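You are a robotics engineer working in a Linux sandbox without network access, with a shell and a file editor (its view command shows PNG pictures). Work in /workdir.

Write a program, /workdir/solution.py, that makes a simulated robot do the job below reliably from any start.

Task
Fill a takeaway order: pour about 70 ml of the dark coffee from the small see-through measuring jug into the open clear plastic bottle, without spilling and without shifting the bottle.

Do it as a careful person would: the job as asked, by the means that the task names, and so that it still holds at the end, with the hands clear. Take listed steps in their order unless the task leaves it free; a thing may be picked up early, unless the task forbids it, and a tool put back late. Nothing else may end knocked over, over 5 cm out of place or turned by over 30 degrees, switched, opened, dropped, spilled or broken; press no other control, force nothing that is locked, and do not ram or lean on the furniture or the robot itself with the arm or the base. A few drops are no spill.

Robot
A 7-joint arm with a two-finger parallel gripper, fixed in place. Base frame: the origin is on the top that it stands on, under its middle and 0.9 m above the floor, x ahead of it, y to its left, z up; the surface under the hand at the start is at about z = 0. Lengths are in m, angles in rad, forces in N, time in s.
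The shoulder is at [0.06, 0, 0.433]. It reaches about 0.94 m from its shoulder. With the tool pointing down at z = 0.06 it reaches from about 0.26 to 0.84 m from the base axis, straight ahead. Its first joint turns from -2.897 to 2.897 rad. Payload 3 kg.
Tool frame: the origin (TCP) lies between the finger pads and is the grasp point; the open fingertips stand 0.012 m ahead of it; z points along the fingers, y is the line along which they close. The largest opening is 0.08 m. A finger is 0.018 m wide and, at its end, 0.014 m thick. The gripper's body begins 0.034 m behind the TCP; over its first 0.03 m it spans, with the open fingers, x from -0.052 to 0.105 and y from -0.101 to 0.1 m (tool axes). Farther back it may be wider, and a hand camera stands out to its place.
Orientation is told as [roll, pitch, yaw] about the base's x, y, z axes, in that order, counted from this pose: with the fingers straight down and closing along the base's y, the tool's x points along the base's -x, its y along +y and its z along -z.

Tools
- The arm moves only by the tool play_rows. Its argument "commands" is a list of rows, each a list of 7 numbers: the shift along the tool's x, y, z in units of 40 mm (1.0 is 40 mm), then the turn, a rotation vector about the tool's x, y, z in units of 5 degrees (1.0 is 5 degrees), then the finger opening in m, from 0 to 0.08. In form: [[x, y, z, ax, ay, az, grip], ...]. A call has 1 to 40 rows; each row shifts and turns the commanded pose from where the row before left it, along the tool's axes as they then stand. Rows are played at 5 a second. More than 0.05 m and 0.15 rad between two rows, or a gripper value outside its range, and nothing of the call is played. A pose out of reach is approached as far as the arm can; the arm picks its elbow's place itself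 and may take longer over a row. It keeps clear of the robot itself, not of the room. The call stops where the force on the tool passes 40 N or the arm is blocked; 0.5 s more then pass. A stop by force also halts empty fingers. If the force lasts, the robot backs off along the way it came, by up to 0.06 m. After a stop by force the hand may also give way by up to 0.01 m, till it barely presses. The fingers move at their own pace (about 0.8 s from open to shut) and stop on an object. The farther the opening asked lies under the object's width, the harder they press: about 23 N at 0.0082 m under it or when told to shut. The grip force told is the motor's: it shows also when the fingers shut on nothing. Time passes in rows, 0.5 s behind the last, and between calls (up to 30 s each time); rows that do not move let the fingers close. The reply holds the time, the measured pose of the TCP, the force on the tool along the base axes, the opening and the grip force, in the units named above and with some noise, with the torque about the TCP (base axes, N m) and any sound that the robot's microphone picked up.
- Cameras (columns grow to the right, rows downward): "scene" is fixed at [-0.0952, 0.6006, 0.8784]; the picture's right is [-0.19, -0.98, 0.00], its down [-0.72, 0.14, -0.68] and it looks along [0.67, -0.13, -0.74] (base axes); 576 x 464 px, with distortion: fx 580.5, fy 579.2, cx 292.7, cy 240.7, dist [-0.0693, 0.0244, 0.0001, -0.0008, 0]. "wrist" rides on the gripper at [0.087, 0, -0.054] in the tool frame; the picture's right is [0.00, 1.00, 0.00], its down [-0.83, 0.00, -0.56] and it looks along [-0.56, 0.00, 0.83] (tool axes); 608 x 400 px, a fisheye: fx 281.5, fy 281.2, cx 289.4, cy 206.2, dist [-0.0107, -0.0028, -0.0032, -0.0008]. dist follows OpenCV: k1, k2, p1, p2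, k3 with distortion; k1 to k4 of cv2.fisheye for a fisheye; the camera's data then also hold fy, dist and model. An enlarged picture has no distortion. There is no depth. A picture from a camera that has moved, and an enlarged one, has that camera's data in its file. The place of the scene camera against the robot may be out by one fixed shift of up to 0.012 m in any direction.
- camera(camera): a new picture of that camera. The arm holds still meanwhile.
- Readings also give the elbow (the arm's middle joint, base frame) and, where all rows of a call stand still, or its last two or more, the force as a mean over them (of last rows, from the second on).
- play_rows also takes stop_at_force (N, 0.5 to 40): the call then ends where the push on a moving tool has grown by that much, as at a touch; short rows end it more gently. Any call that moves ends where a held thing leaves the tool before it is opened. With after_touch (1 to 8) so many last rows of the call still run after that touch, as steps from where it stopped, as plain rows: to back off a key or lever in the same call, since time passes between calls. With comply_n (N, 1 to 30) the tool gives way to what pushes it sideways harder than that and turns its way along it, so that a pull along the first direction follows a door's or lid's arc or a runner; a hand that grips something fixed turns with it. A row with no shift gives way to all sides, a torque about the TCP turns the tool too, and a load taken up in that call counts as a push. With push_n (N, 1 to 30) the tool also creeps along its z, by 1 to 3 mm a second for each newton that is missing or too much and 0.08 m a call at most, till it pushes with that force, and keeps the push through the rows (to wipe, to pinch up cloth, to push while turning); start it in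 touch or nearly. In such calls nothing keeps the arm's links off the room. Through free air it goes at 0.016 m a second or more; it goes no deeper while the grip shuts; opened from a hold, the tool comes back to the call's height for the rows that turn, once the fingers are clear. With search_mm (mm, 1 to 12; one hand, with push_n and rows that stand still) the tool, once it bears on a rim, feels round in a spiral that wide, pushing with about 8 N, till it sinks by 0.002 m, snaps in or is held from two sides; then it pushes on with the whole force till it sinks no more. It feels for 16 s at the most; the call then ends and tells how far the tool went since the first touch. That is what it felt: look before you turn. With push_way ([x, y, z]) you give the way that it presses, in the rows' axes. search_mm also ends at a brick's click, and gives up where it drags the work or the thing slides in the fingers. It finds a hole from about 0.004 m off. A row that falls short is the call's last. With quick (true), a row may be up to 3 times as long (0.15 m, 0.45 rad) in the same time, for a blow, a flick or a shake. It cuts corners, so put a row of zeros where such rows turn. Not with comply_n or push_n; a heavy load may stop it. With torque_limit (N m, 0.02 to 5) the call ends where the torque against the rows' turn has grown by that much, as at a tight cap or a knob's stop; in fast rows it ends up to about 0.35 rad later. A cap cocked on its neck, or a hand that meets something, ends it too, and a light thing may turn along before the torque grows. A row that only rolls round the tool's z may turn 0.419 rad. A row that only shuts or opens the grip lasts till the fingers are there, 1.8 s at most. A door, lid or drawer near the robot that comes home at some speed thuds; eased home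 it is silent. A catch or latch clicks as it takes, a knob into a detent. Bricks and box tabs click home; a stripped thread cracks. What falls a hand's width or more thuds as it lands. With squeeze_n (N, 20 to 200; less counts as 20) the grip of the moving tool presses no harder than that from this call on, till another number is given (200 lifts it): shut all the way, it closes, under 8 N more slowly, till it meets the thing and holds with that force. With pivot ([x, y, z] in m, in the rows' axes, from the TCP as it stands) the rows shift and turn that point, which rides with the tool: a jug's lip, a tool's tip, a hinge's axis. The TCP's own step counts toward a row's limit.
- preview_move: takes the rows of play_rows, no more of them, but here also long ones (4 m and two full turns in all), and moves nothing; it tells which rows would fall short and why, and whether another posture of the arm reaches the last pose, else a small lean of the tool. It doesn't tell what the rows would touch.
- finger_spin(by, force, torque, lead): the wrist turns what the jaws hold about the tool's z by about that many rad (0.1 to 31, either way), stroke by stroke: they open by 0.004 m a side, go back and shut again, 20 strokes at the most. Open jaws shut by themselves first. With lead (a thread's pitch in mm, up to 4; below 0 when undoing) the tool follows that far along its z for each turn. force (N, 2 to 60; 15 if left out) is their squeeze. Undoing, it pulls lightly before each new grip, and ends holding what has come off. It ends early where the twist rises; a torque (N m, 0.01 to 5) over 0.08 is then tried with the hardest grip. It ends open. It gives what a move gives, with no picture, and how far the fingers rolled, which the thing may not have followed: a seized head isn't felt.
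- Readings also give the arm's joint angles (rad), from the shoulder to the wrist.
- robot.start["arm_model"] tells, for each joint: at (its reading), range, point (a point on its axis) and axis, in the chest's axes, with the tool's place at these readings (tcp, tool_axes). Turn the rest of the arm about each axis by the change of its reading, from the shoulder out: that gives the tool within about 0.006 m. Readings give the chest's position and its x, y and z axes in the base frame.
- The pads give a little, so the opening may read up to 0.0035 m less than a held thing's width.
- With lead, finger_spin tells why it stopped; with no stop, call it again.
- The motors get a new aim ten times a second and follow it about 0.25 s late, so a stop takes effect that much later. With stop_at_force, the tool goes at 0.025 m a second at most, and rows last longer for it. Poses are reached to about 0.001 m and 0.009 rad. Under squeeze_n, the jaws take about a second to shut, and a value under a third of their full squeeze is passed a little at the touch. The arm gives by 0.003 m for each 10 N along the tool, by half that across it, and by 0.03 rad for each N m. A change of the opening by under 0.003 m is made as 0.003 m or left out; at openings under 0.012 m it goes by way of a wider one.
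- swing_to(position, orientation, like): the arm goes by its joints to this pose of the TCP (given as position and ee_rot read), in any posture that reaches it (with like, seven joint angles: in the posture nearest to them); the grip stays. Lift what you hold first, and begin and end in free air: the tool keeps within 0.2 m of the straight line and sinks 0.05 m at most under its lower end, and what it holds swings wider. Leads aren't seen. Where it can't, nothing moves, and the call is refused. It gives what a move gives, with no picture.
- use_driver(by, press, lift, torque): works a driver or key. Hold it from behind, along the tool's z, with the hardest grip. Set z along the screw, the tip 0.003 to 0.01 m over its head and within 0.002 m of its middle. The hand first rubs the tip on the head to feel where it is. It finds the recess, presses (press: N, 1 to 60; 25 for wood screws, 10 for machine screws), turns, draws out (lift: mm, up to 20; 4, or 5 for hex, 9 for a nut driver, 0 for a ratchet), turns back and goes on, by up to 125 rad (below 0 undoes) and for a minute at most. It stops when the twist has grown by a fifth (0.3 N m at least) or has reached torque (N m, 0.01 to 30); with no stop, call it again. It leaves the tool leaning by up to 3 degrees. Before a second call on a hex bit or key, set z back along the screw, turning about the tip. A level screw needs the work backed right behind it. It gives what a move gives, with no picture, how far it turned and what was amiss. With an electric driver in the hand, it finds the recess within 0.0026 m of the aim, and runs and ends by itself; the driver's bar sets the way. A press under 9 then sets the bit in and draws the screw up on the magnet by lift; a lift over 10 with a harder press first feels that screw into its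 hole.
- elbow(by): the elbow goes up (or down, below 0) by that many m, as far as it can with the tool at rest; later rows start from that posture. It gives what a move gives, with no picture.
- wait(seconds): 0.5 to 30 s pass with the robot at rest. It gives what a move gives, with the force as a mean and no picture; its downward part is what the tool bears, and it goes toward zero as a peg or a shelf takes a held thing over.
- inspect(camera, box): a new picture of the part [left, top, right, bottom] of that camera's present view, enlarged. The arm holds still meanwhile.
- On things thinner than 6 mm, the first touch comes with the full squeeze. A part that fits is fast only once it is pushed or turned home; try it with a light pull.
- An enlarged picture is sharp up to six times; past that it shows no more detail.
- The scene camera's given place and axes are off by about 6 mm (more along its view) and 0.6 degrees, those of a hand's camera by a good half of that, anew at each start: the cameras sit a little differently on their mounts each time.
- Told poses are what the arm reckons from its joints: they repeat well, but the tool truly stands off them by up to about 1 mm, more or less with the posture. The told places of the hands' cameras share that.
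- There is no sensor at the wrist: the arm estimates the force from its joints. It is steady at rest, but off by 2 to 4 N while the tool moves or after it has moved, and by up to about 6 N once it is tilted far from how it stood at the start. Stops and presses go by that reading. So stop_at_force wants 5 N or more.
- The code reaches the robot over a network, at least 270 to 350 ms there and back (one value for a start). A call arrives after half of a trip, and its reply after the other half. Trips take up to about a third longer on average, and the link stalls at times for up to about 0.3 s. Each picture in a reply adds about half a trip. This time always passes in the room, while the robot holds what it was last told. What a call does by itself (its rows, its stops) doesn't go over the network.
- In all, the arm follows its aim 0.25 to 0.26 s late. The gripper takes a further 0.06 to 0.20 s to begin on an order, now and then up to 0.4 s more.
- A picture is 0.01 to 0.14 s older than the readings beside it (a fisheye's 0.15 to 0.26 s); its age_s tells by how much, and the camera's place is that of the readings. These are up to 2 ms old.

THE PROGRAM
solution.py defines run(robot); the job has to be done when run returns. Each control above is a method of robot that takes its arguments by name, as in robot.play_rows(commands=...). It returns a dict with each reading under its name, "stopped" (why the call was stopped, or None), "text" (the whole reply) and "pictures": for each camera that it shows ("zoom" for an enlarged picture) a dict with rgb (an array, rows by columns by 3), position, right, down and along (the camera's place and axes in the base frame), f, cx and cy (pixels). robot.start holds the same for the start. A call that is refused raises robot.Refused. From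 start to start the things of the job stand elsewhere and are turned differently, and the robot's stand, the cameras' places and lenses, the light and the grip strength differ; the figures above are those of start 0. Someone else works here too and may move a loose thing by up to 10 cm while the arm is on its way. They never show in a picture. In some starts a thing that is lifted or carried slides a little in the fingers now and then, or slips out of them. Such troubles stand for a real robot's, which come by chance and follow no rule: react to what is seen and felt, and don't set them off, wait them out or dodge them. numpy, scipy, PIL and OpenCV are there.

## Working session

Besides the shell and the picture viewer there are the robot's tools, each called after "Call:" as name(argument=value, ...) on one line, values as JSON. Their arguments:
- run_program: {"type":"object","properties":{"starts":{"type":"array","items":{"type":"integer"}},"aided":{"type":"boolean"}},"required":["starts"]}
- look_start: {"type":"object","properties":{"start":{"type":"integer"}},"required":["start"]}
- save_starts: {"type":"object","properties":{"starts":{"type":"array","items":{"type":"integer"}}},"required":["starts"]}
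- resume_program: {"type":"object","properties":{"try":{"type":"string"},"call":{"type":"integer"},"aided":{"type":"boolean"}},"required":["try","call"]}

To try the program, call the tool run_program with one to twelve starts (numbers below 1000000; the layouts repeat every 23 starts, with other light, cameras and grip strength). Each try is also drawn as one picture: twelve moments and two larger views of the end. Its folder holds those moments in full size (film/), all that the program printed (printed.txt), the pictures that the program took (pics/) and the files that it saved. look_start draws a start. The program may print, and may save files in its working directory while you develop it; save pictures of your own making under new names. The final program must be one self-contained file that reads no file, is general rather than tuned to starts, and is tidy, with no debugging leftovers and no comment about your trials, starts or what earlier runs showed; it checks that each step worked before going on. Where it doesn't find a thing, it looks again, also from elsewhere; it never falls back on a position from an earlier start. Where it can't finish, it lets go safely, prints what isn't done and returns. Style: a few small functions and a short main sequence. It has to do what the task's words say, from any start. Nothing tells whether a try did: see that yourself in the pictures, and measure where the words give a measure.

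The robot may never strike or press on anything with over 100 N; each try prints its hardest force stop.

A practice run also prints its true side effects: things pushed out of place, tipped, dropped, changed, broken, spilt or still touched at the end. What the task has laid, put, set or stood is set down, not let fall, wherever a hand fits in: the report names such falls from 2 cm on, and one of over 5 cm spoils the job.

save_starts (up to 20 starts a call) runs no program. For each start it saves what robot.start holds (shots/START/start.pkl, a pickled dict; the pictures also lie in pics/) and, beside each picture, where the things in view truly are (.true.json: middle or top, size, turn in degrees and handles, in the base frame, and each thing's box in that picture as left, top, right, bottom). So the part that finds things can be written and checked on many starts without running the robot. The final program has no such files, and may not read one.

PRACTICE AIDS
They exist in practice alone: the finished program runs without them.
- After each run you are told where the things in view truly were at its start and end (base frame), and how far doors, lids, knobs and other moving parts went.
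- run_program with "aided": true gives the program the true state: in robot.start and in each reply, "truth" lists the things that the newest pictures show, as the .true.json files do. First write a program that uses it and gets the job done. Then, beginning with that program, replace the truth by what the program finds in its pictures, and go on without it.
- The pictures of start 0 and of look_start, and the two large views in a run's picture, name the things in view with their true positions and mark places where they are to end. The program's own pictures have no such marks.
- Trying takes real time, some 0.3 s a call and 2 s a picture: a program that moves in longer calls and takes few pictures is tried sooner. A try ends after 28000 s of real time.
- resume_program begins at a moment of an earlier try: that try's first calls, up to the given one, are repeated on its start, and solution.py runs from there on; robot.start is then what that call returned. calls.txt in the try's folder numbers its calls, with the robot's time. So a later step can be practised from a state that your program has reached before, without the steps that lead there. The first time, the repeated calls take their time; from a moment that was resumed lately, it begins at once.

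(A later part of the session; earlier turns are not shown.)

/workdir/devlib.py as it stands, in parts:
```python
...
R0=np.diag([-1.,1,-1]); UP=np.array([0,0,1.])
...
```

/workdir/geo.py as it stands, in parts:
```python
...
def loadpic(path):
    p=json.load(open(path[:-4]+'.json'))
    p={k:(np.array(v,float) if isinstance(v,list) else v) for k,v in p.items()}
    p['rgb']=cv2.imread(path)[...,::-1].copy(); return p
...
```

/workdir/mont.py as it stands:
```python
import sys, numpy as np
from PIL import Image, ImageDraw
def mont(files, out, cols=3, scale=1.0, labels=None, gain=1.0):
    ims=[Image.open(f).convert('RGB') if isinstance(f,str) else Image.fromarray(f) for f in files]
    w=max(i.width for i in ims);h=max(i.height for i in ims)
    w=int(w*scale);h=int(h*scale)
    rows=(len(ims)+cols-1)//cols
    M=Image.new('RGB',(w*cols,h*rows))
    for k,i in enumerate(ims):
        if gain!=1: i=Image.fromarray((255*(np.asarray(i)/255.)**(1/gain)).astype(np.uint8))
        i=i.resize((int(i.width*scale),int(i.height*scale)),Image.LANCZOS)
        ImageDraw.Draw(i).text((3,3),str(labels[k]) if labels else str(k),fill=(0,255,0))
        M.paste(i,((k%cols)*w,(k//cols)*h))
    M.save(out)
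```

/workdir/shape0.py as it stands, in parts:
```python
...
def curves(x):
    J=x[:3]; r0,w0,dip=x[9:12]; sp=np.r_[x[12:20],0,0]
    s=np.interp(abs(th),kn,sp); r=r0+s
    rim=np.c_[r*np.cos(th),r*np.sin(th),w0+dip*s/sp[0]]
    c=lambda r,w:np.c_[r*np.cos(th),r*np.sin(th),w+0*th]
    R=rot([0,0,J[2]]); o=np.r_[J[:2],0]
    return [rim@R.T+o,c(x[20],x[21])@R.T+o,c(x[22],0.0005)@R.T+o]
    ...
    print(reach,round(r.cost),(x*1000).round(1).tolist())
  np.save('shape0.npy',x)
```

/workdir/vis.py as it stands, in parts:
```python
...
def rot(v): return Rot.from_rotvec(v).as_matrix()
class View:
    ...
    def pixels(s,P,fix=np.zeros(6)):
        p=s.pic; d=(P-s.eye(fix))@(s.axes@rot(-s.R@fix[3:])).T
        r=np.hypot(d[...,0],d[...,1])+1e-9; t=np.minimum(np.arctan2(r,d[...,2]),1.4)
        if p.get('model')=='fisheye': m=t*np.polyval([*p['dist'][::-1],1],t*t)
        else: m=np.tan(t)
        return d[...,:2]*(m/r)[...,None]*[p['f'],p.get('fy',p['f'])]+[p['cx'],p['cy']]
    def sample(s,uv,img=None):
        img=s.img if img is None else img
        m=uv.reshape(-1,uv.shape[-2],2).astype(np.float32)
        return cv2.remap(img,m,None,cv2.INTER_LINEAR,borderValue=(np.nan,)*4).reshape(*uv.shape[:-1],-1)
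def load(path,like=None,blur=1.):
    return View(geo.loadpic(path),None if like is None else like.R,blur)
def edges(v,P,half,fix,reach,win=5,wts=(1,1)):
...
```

View /workdir/viz/a.png

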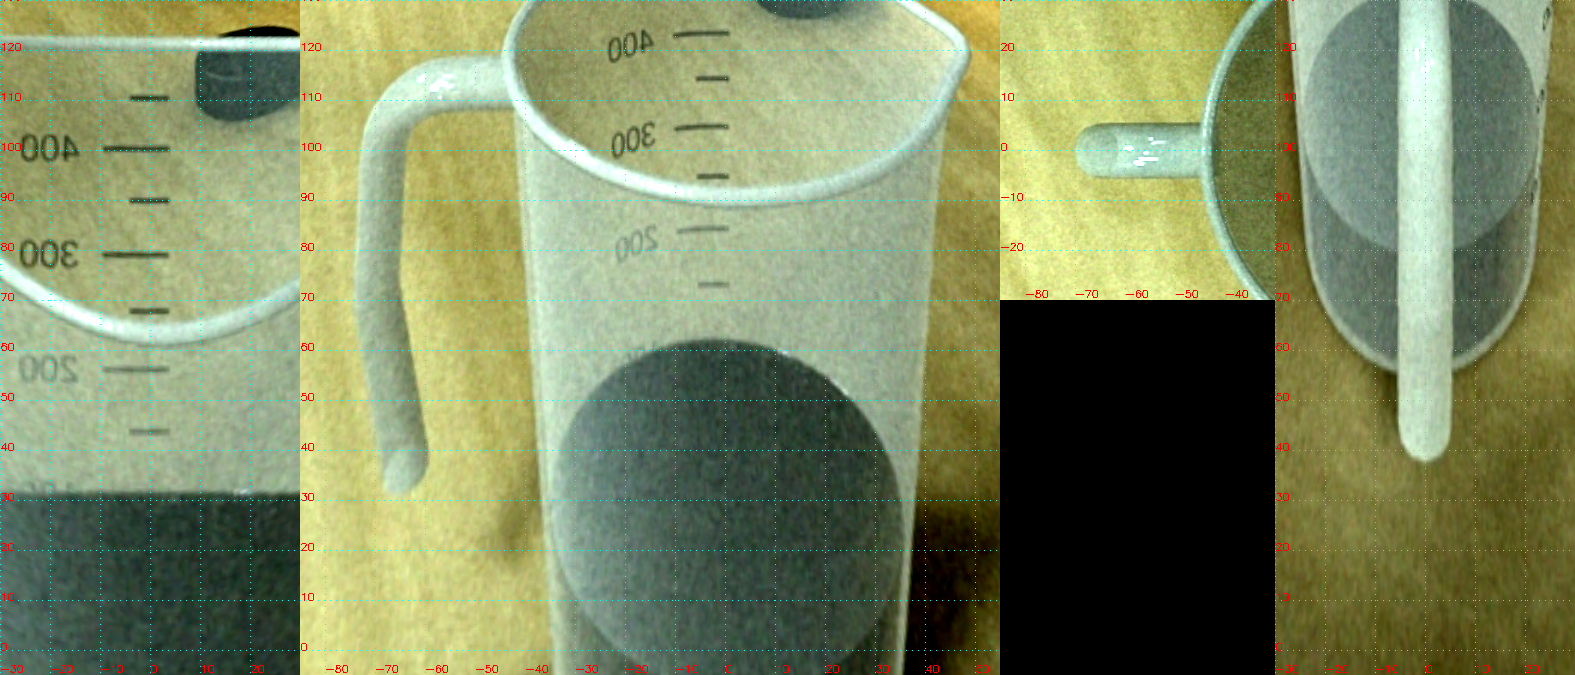

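```bash
cd /workdir && cat > jugm.py <<'EOF'
from vis import *
def wall(th,w):
    r=.0318+.08*w+.0045*np.exp(-(th/.236)**2)*np.clip((w-.095)/.026,0,1)**2
    return np.stack([r*np.cos(th),r*np.sin(th),w+0*th],-1)
TH=np.radians(np.arange(-180,180,3.))
_g=np.mgrid[-.046:.046:.001,-.0455:.046:.001,.0025:.121:.001].reshape(3,-1).T
CELLS=_g[np.hypot(_g[:,0],_g[:,1])<np.linalg.norm(wall(np.arctan2(_g[:,1],_g[:,0]),_g[:,2])[:,:2],axis=1)]
def volume(up,h): return np.clip((h-CELLS@up)/.001+.5,0,1).sum()*.001
def outline(up,h):
    w=np.full(len(TH),.05); ws=np.linspace(.002,.121,60)
    z=wall(TH[:,None],ws)@up
    w=np.array([np.interp(h,np.maximum.accumulate(a),ws) for a in z])
    P=wall(TH,w); low=(z[:,0]>h)
    e=up[:2]/(up[:2]@up[:2]+1e-12)
    P[low,:2]-=np.outer(P[low]@up-h,e)
    return P
if __name__=='__main__':
    print([round(volume(np.array([0,0,1.]),h)) for h in(.031,.0438,.056,.0676,.0792,.0898,.1004,.1106)])
    for t in range(50,90,2):
        up=np.array([-np.sin(np.radians(t)),0,np.cos(np.radians(t))]); print(t,round(volume(up,up@[.0462,0,.1215]),1),end='; ')
EOF
python jugm.py; cat > t1.py <<'EOF'
from jugm import *; from mont import *; import glob
x=np.load('shape0.npy'); fix=x[3:9]
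r=.0428+.0045*np.exp(-(TH/.236)**2); RIM=np.c_[r*np.cos(TH),r*np.sin(TH),.1215+0*TH]
G=np.array([-.066,0,.105]); Rg=rot([0,-np.pi/4,0])@np.diag([1.,-1,-1])
CAM=np.array([.087,0,-.054]); ims=[]; y=np.zeros(6)
for n in ['006','011','014','025','031','036','041','046','051','056','061','066','078']:
    v=load(f'runs/005_start13/pics/{n}_wrist.png',None,.7)
    p=v.pos-v.R@CAM; R0=v.R@Rg.T
    def world(P,y): return ((P-G)@rot(y[3:]).T+y[:3])@R0.T+p
    for reach in(.008,.004,.002,.001):
        t,nn,off=edges(v,world(RIM,y),.0011,fix,reach)
        def res(y):
            e=((v.pixels(world(RIM,y),fix)-t)*nn).sum(1)/.0003
            return np.r_[e/(1+e*e)**.25,y[:3]/.003,y[3:]/[.005,.1,.01]]
        y=least_squares(res,y,x_scale=.001).x
    up=(R0@rot(y[3:]))[2]
    dark=v.img.mean(2).astype(np.float32)
    hs=np.arange(-.03,.04,.0005); sc=[]
    for h in hs:
        O=outline(up,h); uv=v.pixels(world(O,y),fix); tt=np.gradient(uv,axis=0); nn=tt[:,::-1]*[1,-1]; 
        s=np.nansum((v.sample(uv+2*nn/(np.linalg.norm(nn,axis=1)[:,None]+1e-9),dark)-v.sample(uv-2*nn/(np.linalg.norm(nn,axis=1)[:,None]+1e-9),dark))[:,0]*np.linalg.norm(nn,axis=1))
        sc.append(abs(s))
    h=hs[np.argmax(sc)]
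    print(n,(y[:3]*1000).round(1),np.degrees(y[3:]).round(1),'tilt',np.degrees(np.arccos(up[2])).round(1),'h',h.round(4),'V',round(volume(up,h),1),'lip head',round(1000*(h-up@[.0462,0,.1215]),1))
    im=cv2.resize((255*(v.pic['rgb']/255.)**.6).astype(np.uint8),None,fx=1.5,fy=1.5)
    for c in (RIM,outline(up,h)):
        for u in (v.pixels(world(c,y),fix)+.5)*1.5-.5: cv2.circle(im,(int(round(u[0])),int(round(u[1]))),1,(255,0,0),-1)
    if n in('011','025','036','046','061','066','078','031'): ims.append(im[0:440,220:640])
mont(ims,'viz/a.png',4)
EOF
python t1.py
```

```text
[100, 149, 198, 247, 299, 348, 400, 452]
50 251.5; 52 235.2; 54 217.7; 56 198.9; 58 178.7; 60 158.2; 62 137.9; 64 118.2; 66 99.4; 68 81.6; 70 64.9; 72 49.6; 74 35.7; 76 23.5; 78 13.3; 80 5.4; 82 0.8; 84 0.0; 86 0.0; 88 0.0; 006 [0.2 0.3 1.5] [-0.1  0.4 -0. ] tilt nan h 0.032 V 103.6 lip head -89.4
011 [0.3 0.1 1.4] [-0.1  0.3  0. ] tilt nan h 0.032 V 103.6 lip head -89.5
014 [0.3 0.1 1.7] [-0.   0.5  0. ] tilt nan h 0.0325 V 105.5 lip head -89.1
025 [0.5 0.1 2.2] [ 0.1  3.1 -0.2] tilt 52.7 h 0.016 V 95.0 lip head -20.8
031 [ 0.5 -0.1  1.9] [0.  2.9 0.1] tilt 62.5 h 0.0085 V 89.5 lip head -6.6
036 [ 0.5 -0.1  1.7] [0.  2.8 0. ] tilt 65.7 h 0.0055 V 87.0 lip head -2.3
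041 [ 0.4 -0.2  3.1] [0.1 3.9 0.1] tilt 69.7 h 0.0005 V 77.5 lip head 1.6
046 [0.5 0.  2.7] [ 0.   3.7 -0. ] tilt 72.6 h -0.0045 V 63.9 lip head 3.3
051 [ 0.4 -0.2  3.3] [0.  4.1 0.2] tilt 75.9 h -0.012 V 39.1 lip head 3.2
056 [0.5 0.1 2.1] [-0.   3.1 -0. ] tilt 77.9 h -0.0155 V 30.9 lip head 4.2
061 [ 0.5 -0.1  2. ] [-0.   3.1  0.1] tilt 80.7 h -0.0215 V 16.2 lip head 4.5
066 [ 0.5 -0.3  2.3] [0.1 3.2 0.2] tilt 63.1 h -0.012 V 12.2 lip head -25.7
078 [ 0.1 -0.   3.6] [-0.1  8.1  0. ] tilt 7.8 h 0.0105 V 28.2 lip head -103.5/workdir/t1.py:24: RuntimeWarning: invalid value encountered in arccos
  print(n,(y[:3]*1000).round(1),np.degrees(y[3:]).round(1),'tilt',np.degrees(np.arccos(up[2])).round(1),'h',h.round(4),'V',round(volume(up,h),1),'lip head',round(1000*(h-up@[.0462,0,.1215]),1))
```

View /workdir/viz/a.png

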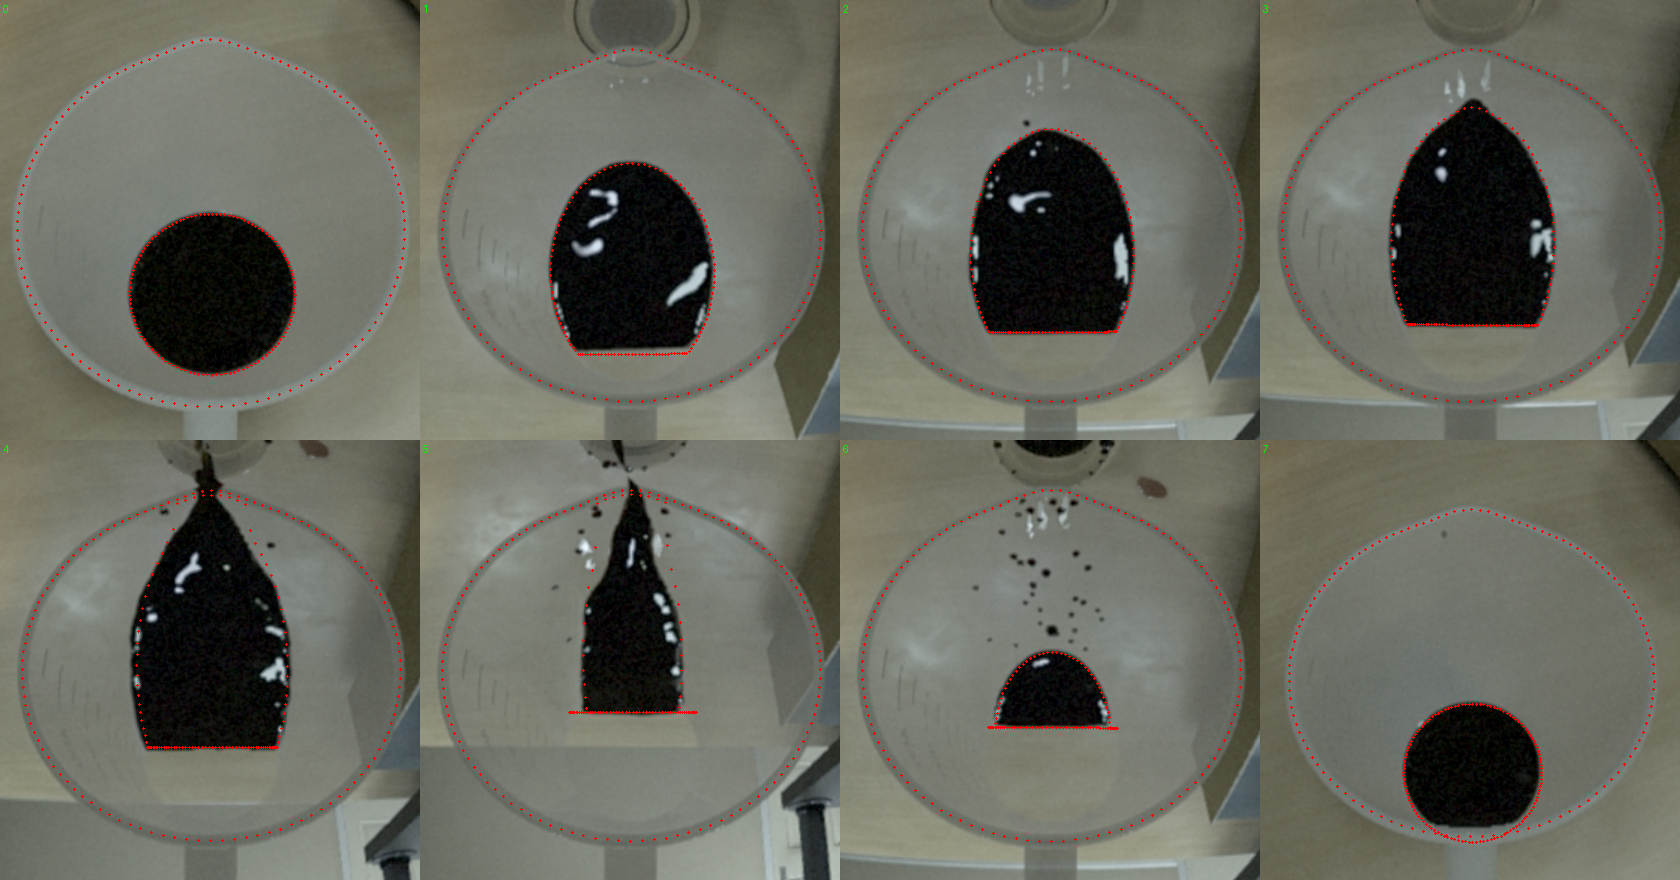

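```bash
cd /workdir && python -c "
from mont import *
d='runs/005_start13/pics/'
fs=['047_zoom','067_zoom','085_zoom']
mont([d+f+'.png' for f in fs],'viz/a.png',3,labels=fs,gain=1.6)
"; tail -5 runs/005_start13/printed.txt | cut -c1-300; grep -n bottle -A12 shots/13/pics/000_scene.true.json | head -40 | tr -d '\n '
```

```text
joint angles: [1.405, 0.651, 0.466, 1.585, -0.86, 1.581, -0.642]
elbow: [0.0649, 0.2529, 0.6401]
joints allow a turn about the tool's z of: [2.793, -3.142]
chest position: [-0.0, -0.0001, 0.4329]
chest axes: [[1.0, 0.0, 0.0], [0.0, 1.0, 0.0], [0.0, 0.0, 1.0]]
1:{"time_s":0.0,"things":[{"name":"measuringjug","centre":[0.138,0.582,0.061],"size":[0.117,0.085,0.122],"yaw":159.0,"tilt":0,"foot_top_z":[0.0,0.122],"handles":[[0.089,0.601,0.074]],"box":[199,347,251,428]},{"name":"takeawaybottle","centre":[0.505,0.502,0.084],"size":[0.06,0.06,0.168],"yaw":-3.0,"tilt":0,"foot_top_z":[0.0,0.168],"box":[261,227,287,294]},{"name":"waffleironlid","centre":[0.361,0.182,0.227],"handles":[[0.163,0.182,0.236]],"moves":"turns","axis":[0.0,1.0,0.0],"pivot":[0.476,0.182,0.257],"now":-0.0,"shut_open":[0.0,86.0],"box":[379,195,510,320]},{"name":"butterlump","centre":[0.547,0.179,0.31],"size":[0.106,0.131,0.052],"yaw":-90.0,"tilt":0,"foot_top_z":[0.284,0.336],"box":[398,143,446,173]},{"name":"steeldish","centre":[0.552,0.202,0.3],"size":[0.144,0.14,0.041],"yaw":-90.0,"tilt":0,"foot_top_z":[0.28,0.321],"box":[377,146,445,184]},{"name":"pastrybrush","centre":[0.587,0.243,0.319],"size":[0.14,0.022,0.008],"yaw":12.0,"tilt":27,"foot_top_z":[0.284,0.355],"box":[378,129,402,171]},{"name":"waffleiron","centre":[0.392,0.182,0.14],"size":[0.34,0.403,0.28],"yaw":-90.0,"tilt":0,"foot_top_z":[0.0,0.28],"box":[333,167,545,386]},{"name":"waffleheatdial","centre":[0.182,0.281,0.064],"handles":[[0.176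,0.281,0.064]],"moves":"turns","axis":[1.0,0.0,0.0],"pivot":[0.189,0.281,0.064],"now":0.0,"shut_open":[0.0,210.0],"box":[381,364,403,385]}]}
```

View /workdir/viz/a.png

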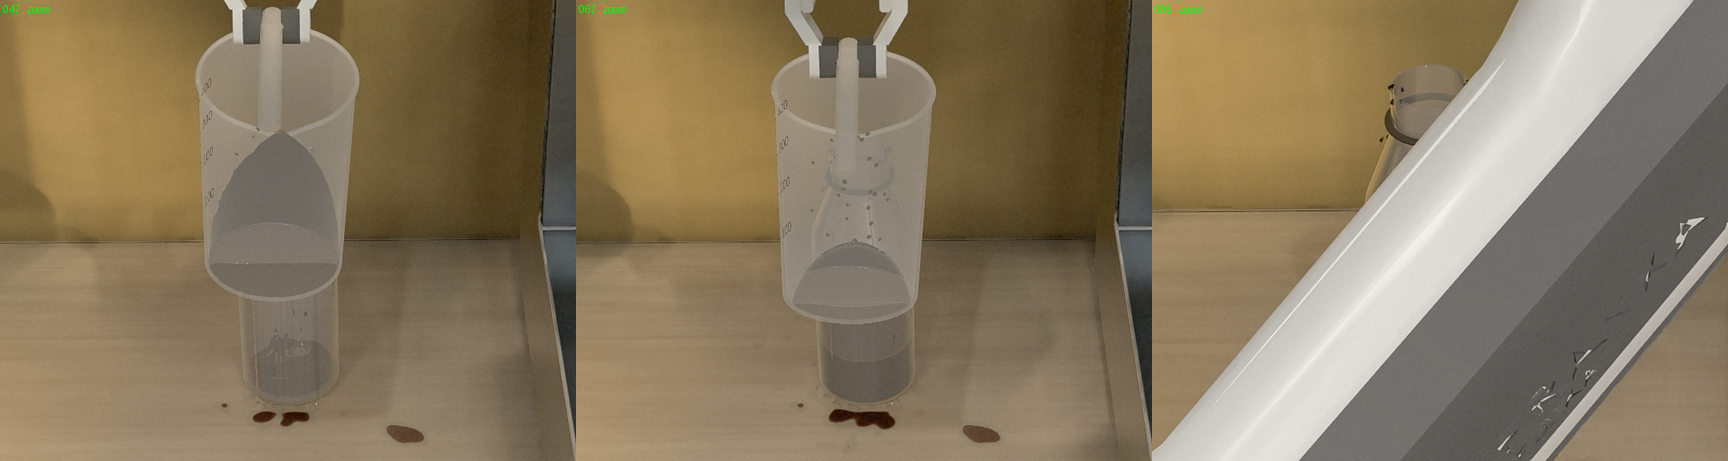

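```bash
cd /workdir && cat > core.py <<'EOF'
import numpy as np, cv2, pickle
from scipy import ndimage as ndi
from scipy.optimize import least_squares
from scipy.spatial.transform import Rotation
DEG=np.pi/180
def turn(v):
    v=np.asarray(v,float); return Rotation.from_rotvec(v.reshape(-1,3)).as_matrix().reshape(*v.shape,3)
def rotvec(R): return Rotation.from_matrix(R.reshape(-1,3,3)).as_rotvec().reshape(R.shape[:-1])
def frame(p=(0,0,0),R=np.eye(3)):
    p=np.asarray(p,float); T=np.zeros(np.broadcast_shapes(p.shape[:-1],R.shape[:-2])+(4,4))
    T[...,:3,:3],T[...,:3,3],T[...,3,3]=R,p,1
    return T
def apply(T,P): return P@T[...,:3,:3].swapaxes(-1,-2)+T[...,None,:3,3]
def heading(yaw,tilt=0): return turn(np.multiply.outer(yaw,[0,0,1]))@turn(np.multiply.outer(tilt,[0,1,0]))
inv=np.linalg.inv
DOWN=np.diag([1.,-1,-1]); R0=np.diag([-1.,1,-1])
def tool_of(r): return frame(r['position'],Rotation.from_euler('xyz',r['ee_rot']).as_matrix()@R0)
def hdir(a): return np.array([np.cos(a),np.sin(a),0])
class View:
    def __init__(s,pic,tool,blur=.8):
        s.pic,s.tool=pic,tool; s.pos=np.array(pic['position'],float)
        s.axes=Rotation.from_matrix([pic['right'],pic['down'],pic['along']]).as_matrix()
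        s.img=np.log(cv2.GaussianBlur(pic['rgb'].astype(np.float32),(0,0),blur)+12)
    def pixels(s,P,fix=np.zeros(6)):
        p=s.pic; R=s.tool[:3,:3]; d=(P-s.pos-R@fix[:3])@(s.axes@turn(-R@fix[3:])).T
        r=np.hypot(d[...,0],d[...,1])+1e-9; t=np.minimum(np.arctan2(r,d[...,2]),1.4)
        m=t*np.polyval([*p['dist'][::-1],1],t*t) if p.get('model')=='fisheye' else np.tan(t)
        return d[...,:2]*(m/r)[...,None]*[p['f'],p.get('fy',p['f'])]+[p['cx'],p['cy']]
    def sample(s,uv,img=None):
        img=s.img if img is None else img
        m=uv.reshape(-1,uv.shape[-2],2).astype(np.float32)
        return cv2.remap(img,m,None,cv2.INTER_LINEAR,borderValue=(np.nan,)*4).reshape(*uv.shape[:-1],-1)
def edges(v,P,half,fix,reach,win=5):
    uv=v.pixels(P,fix); t=np.gradient(uv,axis=0); n=t[:,::-1]*[1,-1]/(np.linalg.norm(t,axis=1)[:,None]+1e-9)
    sc=v.pic['f']/np.linalg.norm(P-v.pos,axis=1)
    d=np.linspace(-reach,reach,41); E=0
    for sg in (1,-1):
        c=uv[:,None]+((d+sg*half)*sc[:,None])[...,None]*n[:,None]
        g=v.sample(c+n[:,None])-v.sample(c-n[:,None])
        E=E+np.linalg.norm(ndi.uniform_filter1d(np.nan_to_num(g),win,axis=0,mode='nearest'),axis=-1)
    k=E[:,1:-1].argmax(1)+1; i=np.arange(len(k)); a,b,c=E[i,k-1],E[i,k],E[i,k+1]
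    off=d[k]+(d[1]-d[0])*np.clip((a-c)/(2*(a-2*b+c)-1e-9),-1,1)
    w=(b-np.median(E,1))/(b+.02)
    return uv+(off*sc)[:,None]*n,n*(w/sc)[:,None],off
TH=np.arange(-180,180,3.)*DEG
_r=.0428+.0045*np.exp(-(TH/.236)**2); RIM=np.c_[_r*np.cos(TH),_r*np.sin(TH),.1212+0*TH]
LIP=np.array([.0473,0,.1212])
class Arm:
    def __init__(s,robot): s.robot=robot; s.r=robot.start; s.grip=.08
    @property
    def pose(s): return tool_of(s.r)
    def go(s,way,step=.03,angle=.1,**kw):
        rows=[]; T=s.pose
        for G in way:
            A=T; w=rotvec(A[:3,:3].T@G[:3,:3]); d=G[:3,3]-A[:3,3]
            n=max(1,int(np.ceil(max(np.linalg.norm(d)/step,np.linalg.norm(w)/angle))))
            for f in np.arange(1,n+1)/n:
                N=frame(A[:3,3]+f*d,A[:3,:3]@turn(f*w)); S=inv(T)@N; T=N
                rows.append([*(S[:3,3]/.04).tolist(),*(rotvec(S[:3,:3])/(5*DEG)).tolist(),s.grip])
        for i in range(0,len(rows),40):
            s.r=s.robot.play_rows(commands=rows[i:i+40],**kw)
            if s.r['stopped']: print('STOP',s.r['stopped']); break
        E=inv(s.pose)@way[-1]
        if np.linalg.norm(E[:3,3])>.003 or np.linalg.norm(rotvec(E[:3,:3]))>.02: print('short',E[:3,3].round(4),rotvec(E[:3,:3]).round(3),s.r['joint angles'])
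    def swing(s,T,like):
        s.r=s.robot.swing_to(position=T[:3,3].tolist(),orientation=Rotation.from_matrix(T[:3,:3]@R0).as_euler('xyz').tolist(),like=[float(v) for v in like])
    def fingers(s,g,n=3,**kw):
        s.grip=g; s.r=s.robot.play_rows(commands=[[0,0,0,0,0,0,g]]*n,**kw)
    def look(s,cam='wrist'):
        s.r=s.robot.camera(camera=cam); return View(s.r['pictures'][cam],s.pose)
    def zoom(s,v,c,rad,cam='wrist'):
        u=v.pixels(np.asarray(c,float)); h=v.pic['f']*rad/np.linalg.norm(c-v.pos); H,W=v.img.shape[:2]
        s.r=s.robot.inspect(camera=cam,box=[int(a) for a in np.clip([*(u-h),*(u+h)],0,[W,H,W,H])])
        return View(s.r['pictures']['zoom'],s.pose,1.2)
    def perch(s,a):
        s.swing(frame([.06,0,.5]+.47*hdir(a),heading(a+np.pi)@DOWN),[a,-.28,0,2.19,0,1.23,0])
def thing(r,name): return next(t for t in r['truth'] if t['name']==name)
def held(v,G,fix,y,reaches=(.006,.003,.0015)):
    """jug pose in the tool frame"""
    def pose(y): return frame(y[:3])@frame(R=turn(y[3:]))@inv(G)
    for reach in reaches:
        t,n,off=edges(v,apply(v.tool@pose(y),RIM),.0011,fix,reach)
        def res(y):
            e=((v.pixels(apply(v.tool@pose(y),RIM),fix)-t)*n).sum(1)/.0003
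            return np.r_[e/(1+e*e)**.25,y[:3]/.0005,y[3:]/[.005,.1,.005]]
        y=least_squares(res,y,x_scale=.001).x
    return y,pose(y)
EOF
cat > exp.py <<'EOF'
def run(robot):
    arm=Arm(robot); st=robot.start; fix=np.array([1.5,.7,4.0,-1.1,-9.9,-.8])/1000
    j=thing(st,'measuring jug'); b=thing(st,'takeaway bottle')
    az=j['yaw']*DEG+np.pi-2*np.pi
    J=frame(np.array(j['centre'])*[1,1,0]+.016*hdir(az),heading(az)); B=np.array(b['centre'])*[1,1,0]
    G=frame([-.064,0,.107],heading(0,-45*DEG)@DOWN); T=J@G; up=lambda h:frame([0,0,h]); back=frame([0,0,-.05])
    def say(tag):
        t=thing(arm.r,'measuring jug'); print(tag,arm.r['time_s'],arm.r['grip_width'],t['centre'],t['yaw'],t['tilt'],np.degrees(y[4]).round(1))
    y=np.zeros(6); arm.grip=.035
    arm.go([up(.15)@T@back,T@back]); arm.go([T],.015); arm.fingers(0,6)
    arm.go([up(.02)@T],.005); arm.go([up(.12)@T],.01); y,H=held(arm.look(),G,fix,y); say('up')
    a=-90*DEG; u=hdir(a)
    tool=lambda d,h,t:frame(B+d*u+[0,0,.168+h],heading(a,t*DEG))@frame(-LIP)@inv(H)
    arm.go([tool(-.04,.07,20)],.02,.06); y,H=held(arm.look(),G,fix,y); say('near')
    arm.go([tool(-.01,.03,50)],.01,.05); y,H=held(arm.look(),G,fix,y); say('50')
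    sv=View(st['pictures']['scene'],np.eye(4))
    for t in (62,66,68,70,72,74,76,77,77,77,60):
        arm.go([tool(-.003,.011,t)],.01,.015 if t>62 else .04); y,H=held(arm.look(),G,fix,y,(.003,.0015)); say(t)
        arm.zoom(sv,B+[0,.01,.11],.12,'scene')
    arm.go([tool(-.04,.07,20)],.01,.06); y,H=held(arm.look(),G,fix,y); say('near')
    arm.go([up(.12)@J@inv(H)],.02,.06); y,H=held(arm.look(),G,fix,y); say('up')
    T=J@inv(H)
    arm.go([up(.01)@T],.015); arm.go([T],.005); say('down'); arm.fingers(.035,5); arm.look()
    arm.go([T@back,up(.2)@T@back])
    for a in (50,70):
        arm.perch(a*DEG); v=arm.look(); arm.zoom(v,B+[0,0,.08],.1); arm.zoom(v,J[:3,3]+[0,0,.06],.1)
    arm.zoom(sv,B+[0,.01,.08],.1,'scene')
EOF
cat core.py exp.py > solution.py; python -c "
import pickle,numpy as np
m=pickle.load(open('shots/13/start.pkl','rb'))['arm_model']; print(m['range'])"
```

```text
[[-2.86234, 2.86234], [-1.72788, 1.72788], [-2.86234, 2.86234], [0.10472, 3.03687], [-2.86234, 2.86234], [-0.57596, 3.12414], [-3.64774, 2.07694]]
```

Call:
run_program(starts=[13], aided=true)

```text
start 13: the program crashed; ended at 17 s after 6 calls; force stops 0; side effects: jug is still touched; picture: runs/010_start13/film.png
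truly, at the start (base frame, m): measuring jug middle [0.138, 0.582, 0.061], turned 159.0 degrees; takeaway bottle middle [0.505, 0.502, 0.084], turned -3.0 degrees; waffle iron lid middle [0.361, 0.182, 0.227], turned to -0.0 degrees (shut 0.0, open 86.0); butter lump middle [0.547, 0.179, 0.31], turned -90.0 degrees; steel dish middle [0.552, 0.202, 0.3], turned -90.0 degrees; pastry brush middle [0.587, 0.243, 0.319], turned 12.0 degrees; waffle iron middle [0.392, 0.182, 0.14], turned -90.0 degrees; waffle heat dial middle [0.182, 0.281, 0.064], turned to 0.0 degrees (shut 0.0, open 210.0)
truly, at the end (base frame, m): measuring jug middle [0.139, 0.581, 0.182], turned 158.0 degrees; takeaway bottle middle [0.505, 0.502, 0.084], turned -3.0 degrees; bottle cap middle [0.29, 0.79, 0.008], turned -90.0 degrees; waffle heat dial middle [0.182, 0.281, 0.064], turned to 0.0 degrees (shut 0.0, open 210.0); blender speed dial middle [0.3, 0.971, 0.166], turned to 0.0 degrees (shut 0.0, open 120.0)
truly, parts that move: waffle iron lid turns from 0 (shut) to 86 (open) degrees: -0 at the start, -0 to -0 on the way, -0 at the end; waffle heat dial turns from 0 (shut) to 210 (open) degrees: 0 at the start, 0 to 0 on the way, 0 at the end; blender speed dial turns from 0 (shut) to 120 (open) degrees: 0 at the start, 0 to 0 on the way, 0 at the end
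Traceback (most recent call last):
  File "solution.py", line 98, in run
    arm.go([up(.02)@T],.005); arm.go([up(.12)@T],.01); y,H=held(arm.look(),G,fix,y); say('up')
                                                                ~~~~~~~~^^
  File "solution.py", line 70, in look
    s.r=s.robot.camera(camera=cam); return View(s.r['pictures'][cam],s.pose)
                                                                     ^^^^^^
  File "solution.py", line 51, in pose
    def pose(s): return tool_of(s.r)
                        ~~~~~~~^^^^^
  File "solution.py", line 17, in tool_of
    def tool_of(r): return frame(r['position'],Rotation.from_euler('xyz',r['ee_rot']).as_matrix()@R0)
                                 ~^^^^^^^^^^^^
KeyError: 'position'
```

```bash
cd /workdir && python - <<'EOF'
s=open('core.py').read()
s=s.replace("s.r=s.robot.camera(camera=cam); return View(s.r['pictures'][cam],s.pose)","s.last=s.robot.camera(camera=cam); return View(s.last['pictures'][cam],s.pose)")
s=s.replace("s.r=s.robot.inspect(","s.last=s.robot.inspect(").replace("View(s.r['pictures']['zoom']","View(s.last['pictures']['zoom']")
open('core.py','w').write(s)
s=open('exp.py').read()
s=s.replace("t=thing(arm.r,'measuring jug')","t=thing(arm.last,'measuring jug')")
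open('exp.py','w').write(s)
EOF
cat core.py exp.py > solution.py
```

```text
(no output)
```

Call:
run_program(starts=[13], aided=true)

```text
start 13: the program ran to its end; ended at 83 s after 61 calls; force stops 0; side effects: none; picture: runs/011_start13/film.png
truly, at the start (base frame, m): measuring jug middle [0.138, 0.582, 0.061], turned 159.0 degrees; takeaway bottle middle [0.505, 0.502, 0.084], turned -3.0 degrees; waffle iron lid middle [0.361, 0.182, 0.227], turned to -0.0 degrees (shut 0.0, open 86.0); butter lump middle [0.547, 0.179, 0.31], turned -90.0 degrees; steel dish middle [0.552, 0.202, 0.3], turned -90.0 degrees; pastry brush middle [0.587, 0.243, 0.319], turned 12.0 degrees; waffle iron middle [0.392, 0.182, 0.14], turned -90.0 degrees; waffle heat dial middle [0.182, 0.281, 0.064], turned to 0.0 degrees (shut 0.0, open 210.0)
truly, at the end (base frame, m): measuring jug middle [0.139, 0.582, 0.061], turned 159.0 degrees; takeaway bottle middle [0.505, 0.502, 0.084], turned -3.0 degrees; waffle iron lid middle [0.361, 0.182, 0.227], turned to -0.0 degrees (shut 0.0, open 86.0); pastry brush middle [0.587, 0.243, 0.319], turned 12.0 degrees
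truly, parts that move: waffle iron lid turns from 0 (shut) to 86 (open) degrees: -0 at the start, -0 to -0 on the way, -0 at the end; waffle heat dial turns from 0 (shut) to 210 (open) degrees: 0 at the start, 0 to 0 on the way, 0 at the end; blender speed dial turns from 0 (shut) to 120 (open) degrees: 0 at the start, 0 to 0 on the way, 0 at the end; frothing disc turns from 0 (shut) to 360 (open) degrees: 0 at the start, 0 to 0 on the way, 0 at the end; drive coupling turns from 0 (shut) to 360 (open) degrees: 0 at the start, 0 to 0 on the way, 0 at the end; blender hood turns from 0 (shut) to 98 (open) degrees: -0 at the start, -0 to -0 on the way, -0 at the end; pulse key slides from 0 (shut) to 2 (open) mm: -0 at the start, -0 to -0 on the way, -0 at the end
up 16.8 0.0097 [0.135, 0.583, 0.179] 158.0 3 -3.1
short [ 0.0185 -0.106   0.0057] [-0.189 -0.066  0.249] [1.117, 1.272, 0.29, 0.487, -0.642, 1.838, -0.635]
near 21.5 0.0097 [0.411, 0.607, 0.196] 108.0 17 -3.0
50 25.7 0.0097 [0.503, 0.603, 0.208] 89.0 53 -5.4
62 28.2 0.0097 [0.504, 0.589, 0.207] 89.0 63 -5.6
66 31.2 0.0097 [0.504, 0.588, 0.212] 89.0 67 -5.7
68 33.8 0.0097 [0.504, 0.586, 0.215] 89.0 68 -5.3
70 36.4 0.0096 [0.504, 0.585, 0.218] 89.0 71 -5.8
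72 38.7 0.0096 [0.504, 0.584, 0.221] 89.0 72 -6.2
74 41.3 0.0096 [0.504, 0.582, 0.223] 89.0 74 -4.8
76 44.4 0.0095 [0.505, 0.581, 0.226] 90.0 78 -6.1
77 46.6 0.0095 [0.504, 0.58, 0.226] 87.0 77 -5.7
77 48.9 0.0095 [0.504, 0.58, 0.228] 89.0 77 -5.7
77 51.1 0.0095 [0.504, 0.58, 0.228] 89.0 77 -5.6
60 54.7 0.0094 [0.504, 0.588, 0.203] 90.0 58 -3.5
short [-0.031  -0.0002 -0.0055] [0.002 0.268 0.003] [0.883, 1.225, 0.328, 0.524, -0.421, 1.618, -0.52]
near 58.5 0.0094 [0.504, 0.608, 0.199] 90.0 35 -2.7
up 64.5 0.0094 [0.136, 0.582, 0.178] 158.0 1 -4.0
down 68.8 0.0094 [0.136, 0.582, 0.178] 158.0 1 -4.0
```

```bash
cd /workdir && python -c "
from mont import *; import glob
fs=sorted(glob.glob('runs/011_start13/pics/*zoom.png')); print(len(fs))
ims=[np.asarray(Image.open(f).convert('RGB'))[60:520,120:480] for f in fs[1:11]]
mont(ims,'viz/a.png',5,gain=1.6)
"
```

```text
16
```

View /workdir/viz/a.png

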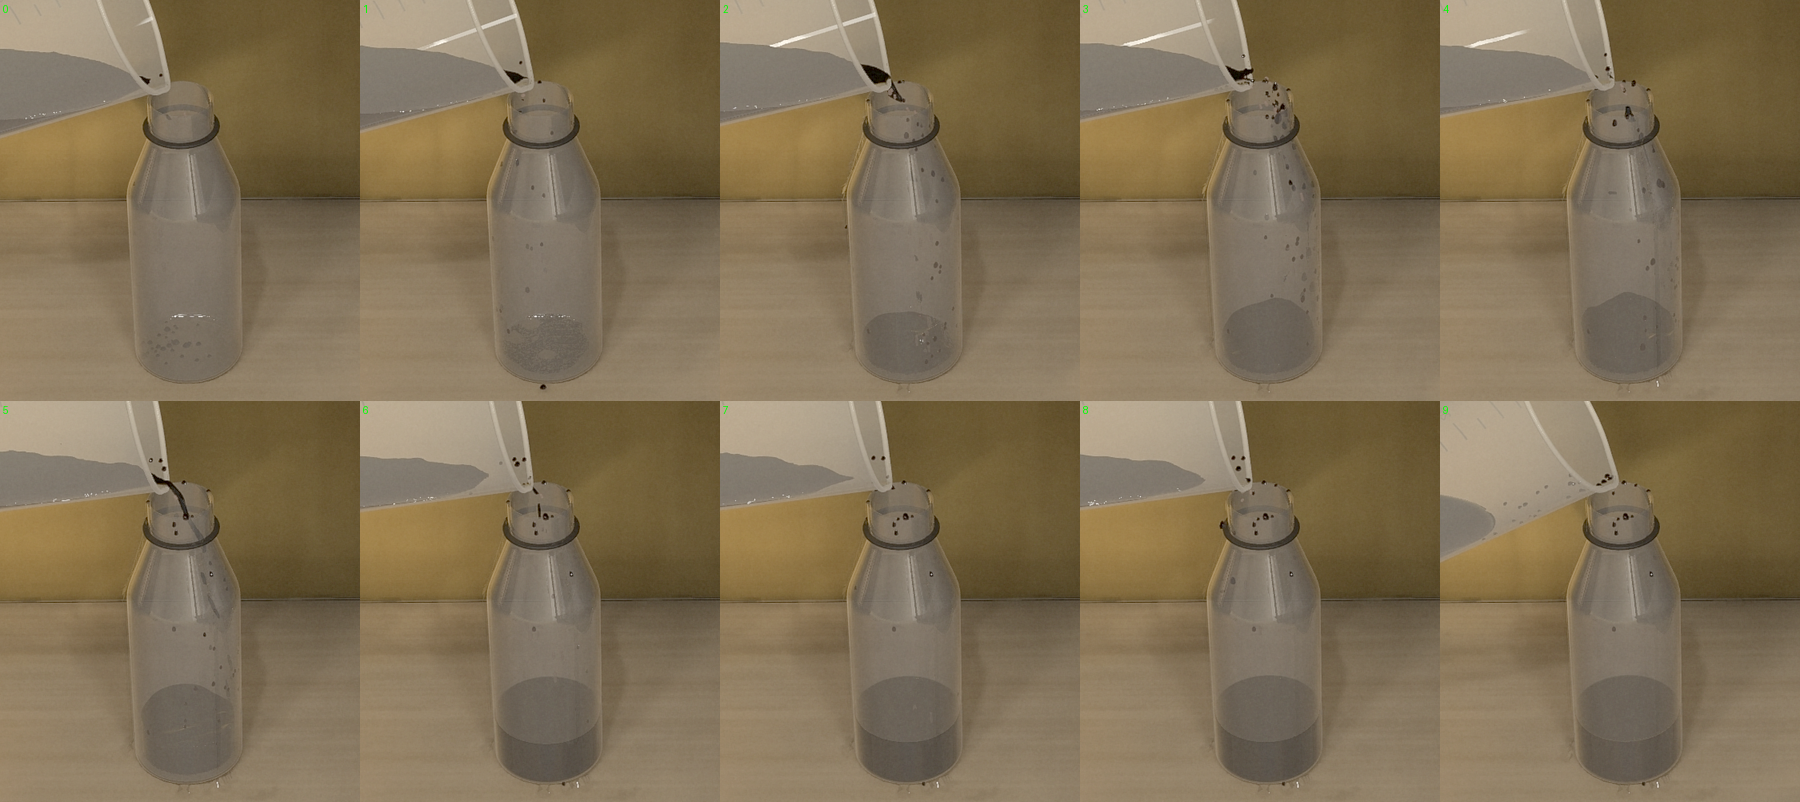

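```bash
cd /workdir && cat > dev.py <<'EOF'
from core import *; import geo, glob; from mont import *
CAMAX=np.array([[0,1,0],[-.826,0,-.564],[-.564,0,.826]]).T; CAM=np.array([.087,0,-.054])
def loadv(path,like=None):
    pic=geo.loadpic(path)
    if like is None:
        R=Rotation.from_matrix(np.array([pic['right'],pic['down'],pic['along']]).T@CAMAX.T).as_matrix()
        return View(pic,frame(pic['position']-R@CAM,R))
    return View(pic,like.tool,1.2)
def loadrun(d):
    out={}; last=None
    for f in sorted(glob.glob(d+'/pics/*.png')):
        n=f.split('/')[-1][:-4]
        if 'wrist' in n: last=out[n]=loadv(f)
        elif 'zoom' in n: out[n]=loadv(f,last)
    return out
def draw(v,curves,fix=np.zeros(6),k=1.,gain=.6):
    im=cv2.resize((255*(v.pic['rgb']/255.)**gain).astype(np.uint8),None,fx=k,fy=k)
    for c,col in zip(curves,[(255,0,0),(0,255,0),(0,160,255),(255,0,255),(255,255,0)]*9):
        for u in (v.pixels(c,fix)+.5)*k-.5:
            if 0<=u[0]<im.shape[1]-1 and 0<=u[1]<im.shape[0]-1: im[int(round(u[1])),int(round(u[0]))]=col
    return im
def circle(r,z): return np.c_[r*np.cos(TH),r*np.sin(TH),z+0*TH]
EOF
python -c "
from dev import *
V=loadrun('runs/011_start13'); ks=[k for k in V if 'zoom' in k][-5:]; print(ks)
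mont([V[k].pic['rgb'] for k in (ks[0],ks[3],ks[4])],'viz/a.png',3,gain=1.6)
"
```

```text
['067_zoom', '068_zoom', '071_zoom', '072_zoom', '073_zoom']
```

View /workdir/viz/a.png

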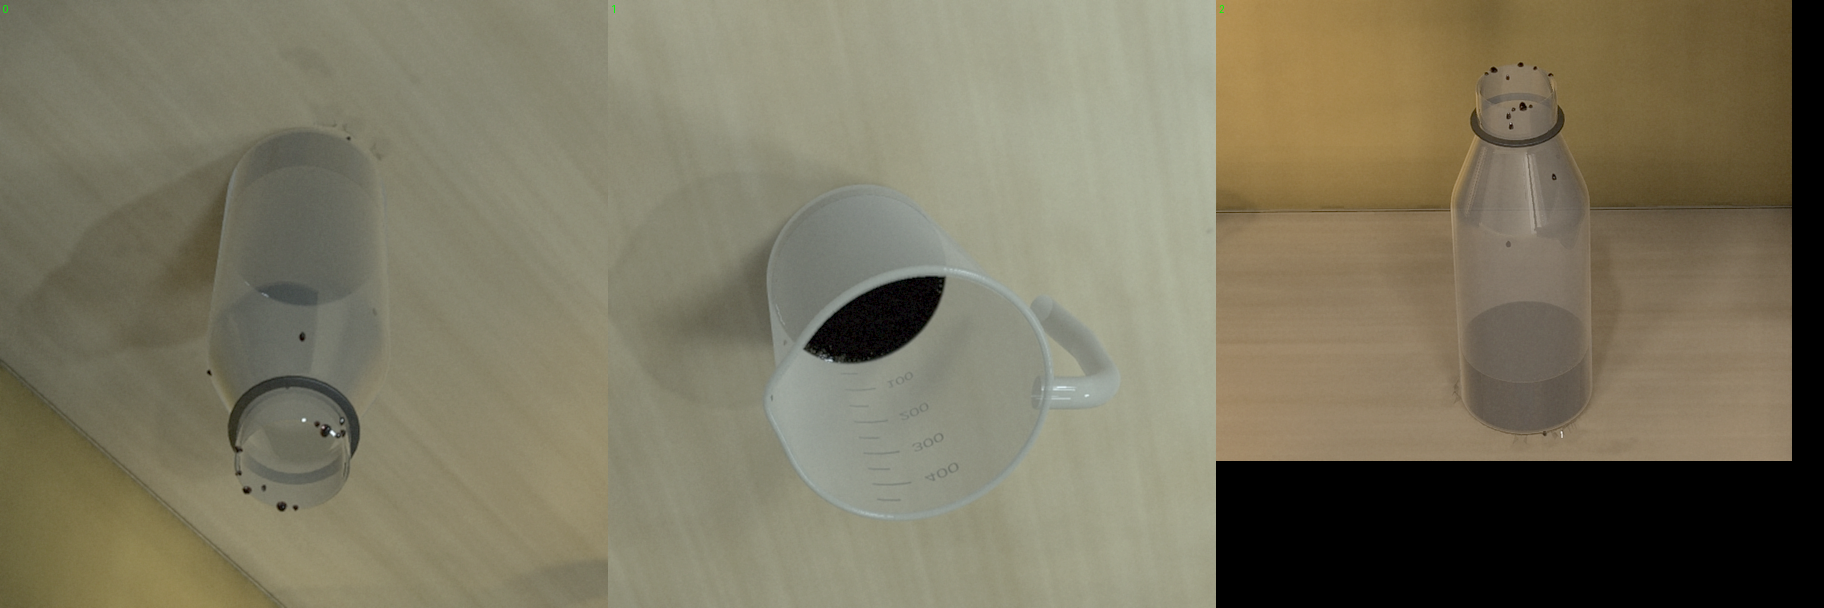

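```bash
cd /workdir && cat > t1.py <<'EOF'
from dev import *
V=loadrun('runs/011_start13'); fix=np.array([1.5,.7,4.0,-1.1,-9.9,-.8])/1000
def fit(x,views,curves,reaches,prior):
    for reach in reaches:
        M=[(v,j,*edges(v,c,h,fix,reach,9)[:2]) for v in views for j,(c,h) in enumerate(curves(x))]
        def res(x):
            C=curves(x); e=np.concatenate([((v.pixels(C[j][0],fix)-t)*n).sum(1)/.0003 for v,j,t,n in M])
            return np.r_[e/(1+e*e)**.25,prior(x)]
        x=least_squares(res,x,x_scale=.001).x
    return x
vs=[V['067_zoom'],V['071_zoom']]
cb=lambda x:[(circle(x[2],x[3])+[x[0],x[1],0],.0016),(circle(x[4],x[5])+[x[0],x[1],0],0)]
x=fit(np.array([.505,.502,.0185,.15,.0285,.03]),vs,cb,(.005,.003,.002,.001),lambda x:[]); print('bottle',(x*1000).round(1))
ims=[draw(v,[c for c,h in cb(x)]+[circle(.03,0)+[x[0],x[1],0],circle(.016,.168)+[x[0],x[1],0]],fix) for v in vs]
J=lambda x:frame([x[0],x[1],0],heading(x[2]))
cj=lambda x:[(apply(J(x),RIM),.0011),(apply(J(x),circle(.0318+.08*x[3],x[3])),0)]
vj=[V['068_zoom'],V['072_zoom']]
y=fit(np.array([.1545,.575,5.91,.008]),vj,cj,(.005,.003,.002,.001),lambda x:[]); print('jug',(y*1000).round(1))
from jugm import volume; print(volume(np.array([0,0,1.]),y[3]))
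ims.append(draw(vj[0],[c for c,h in cj(y)],fix))
mont(ims,'viz/a.png',3)
sp=geo.loadpic('runs/011_start13/pics/073_zoom.png'); print(sp['position'],sp['along'],sp['f'])
EOF
python t1.py
```

```text
bottle [506.3 501.   18.3 152.6  28.9  33.3]
jug [ 155.4  576.2 5937.3   12.7]
35.16721972550453
[-0.3477  0.4672  0.723 ] [ 0.8194 -0.0045 -0.5732] 2456.4
```

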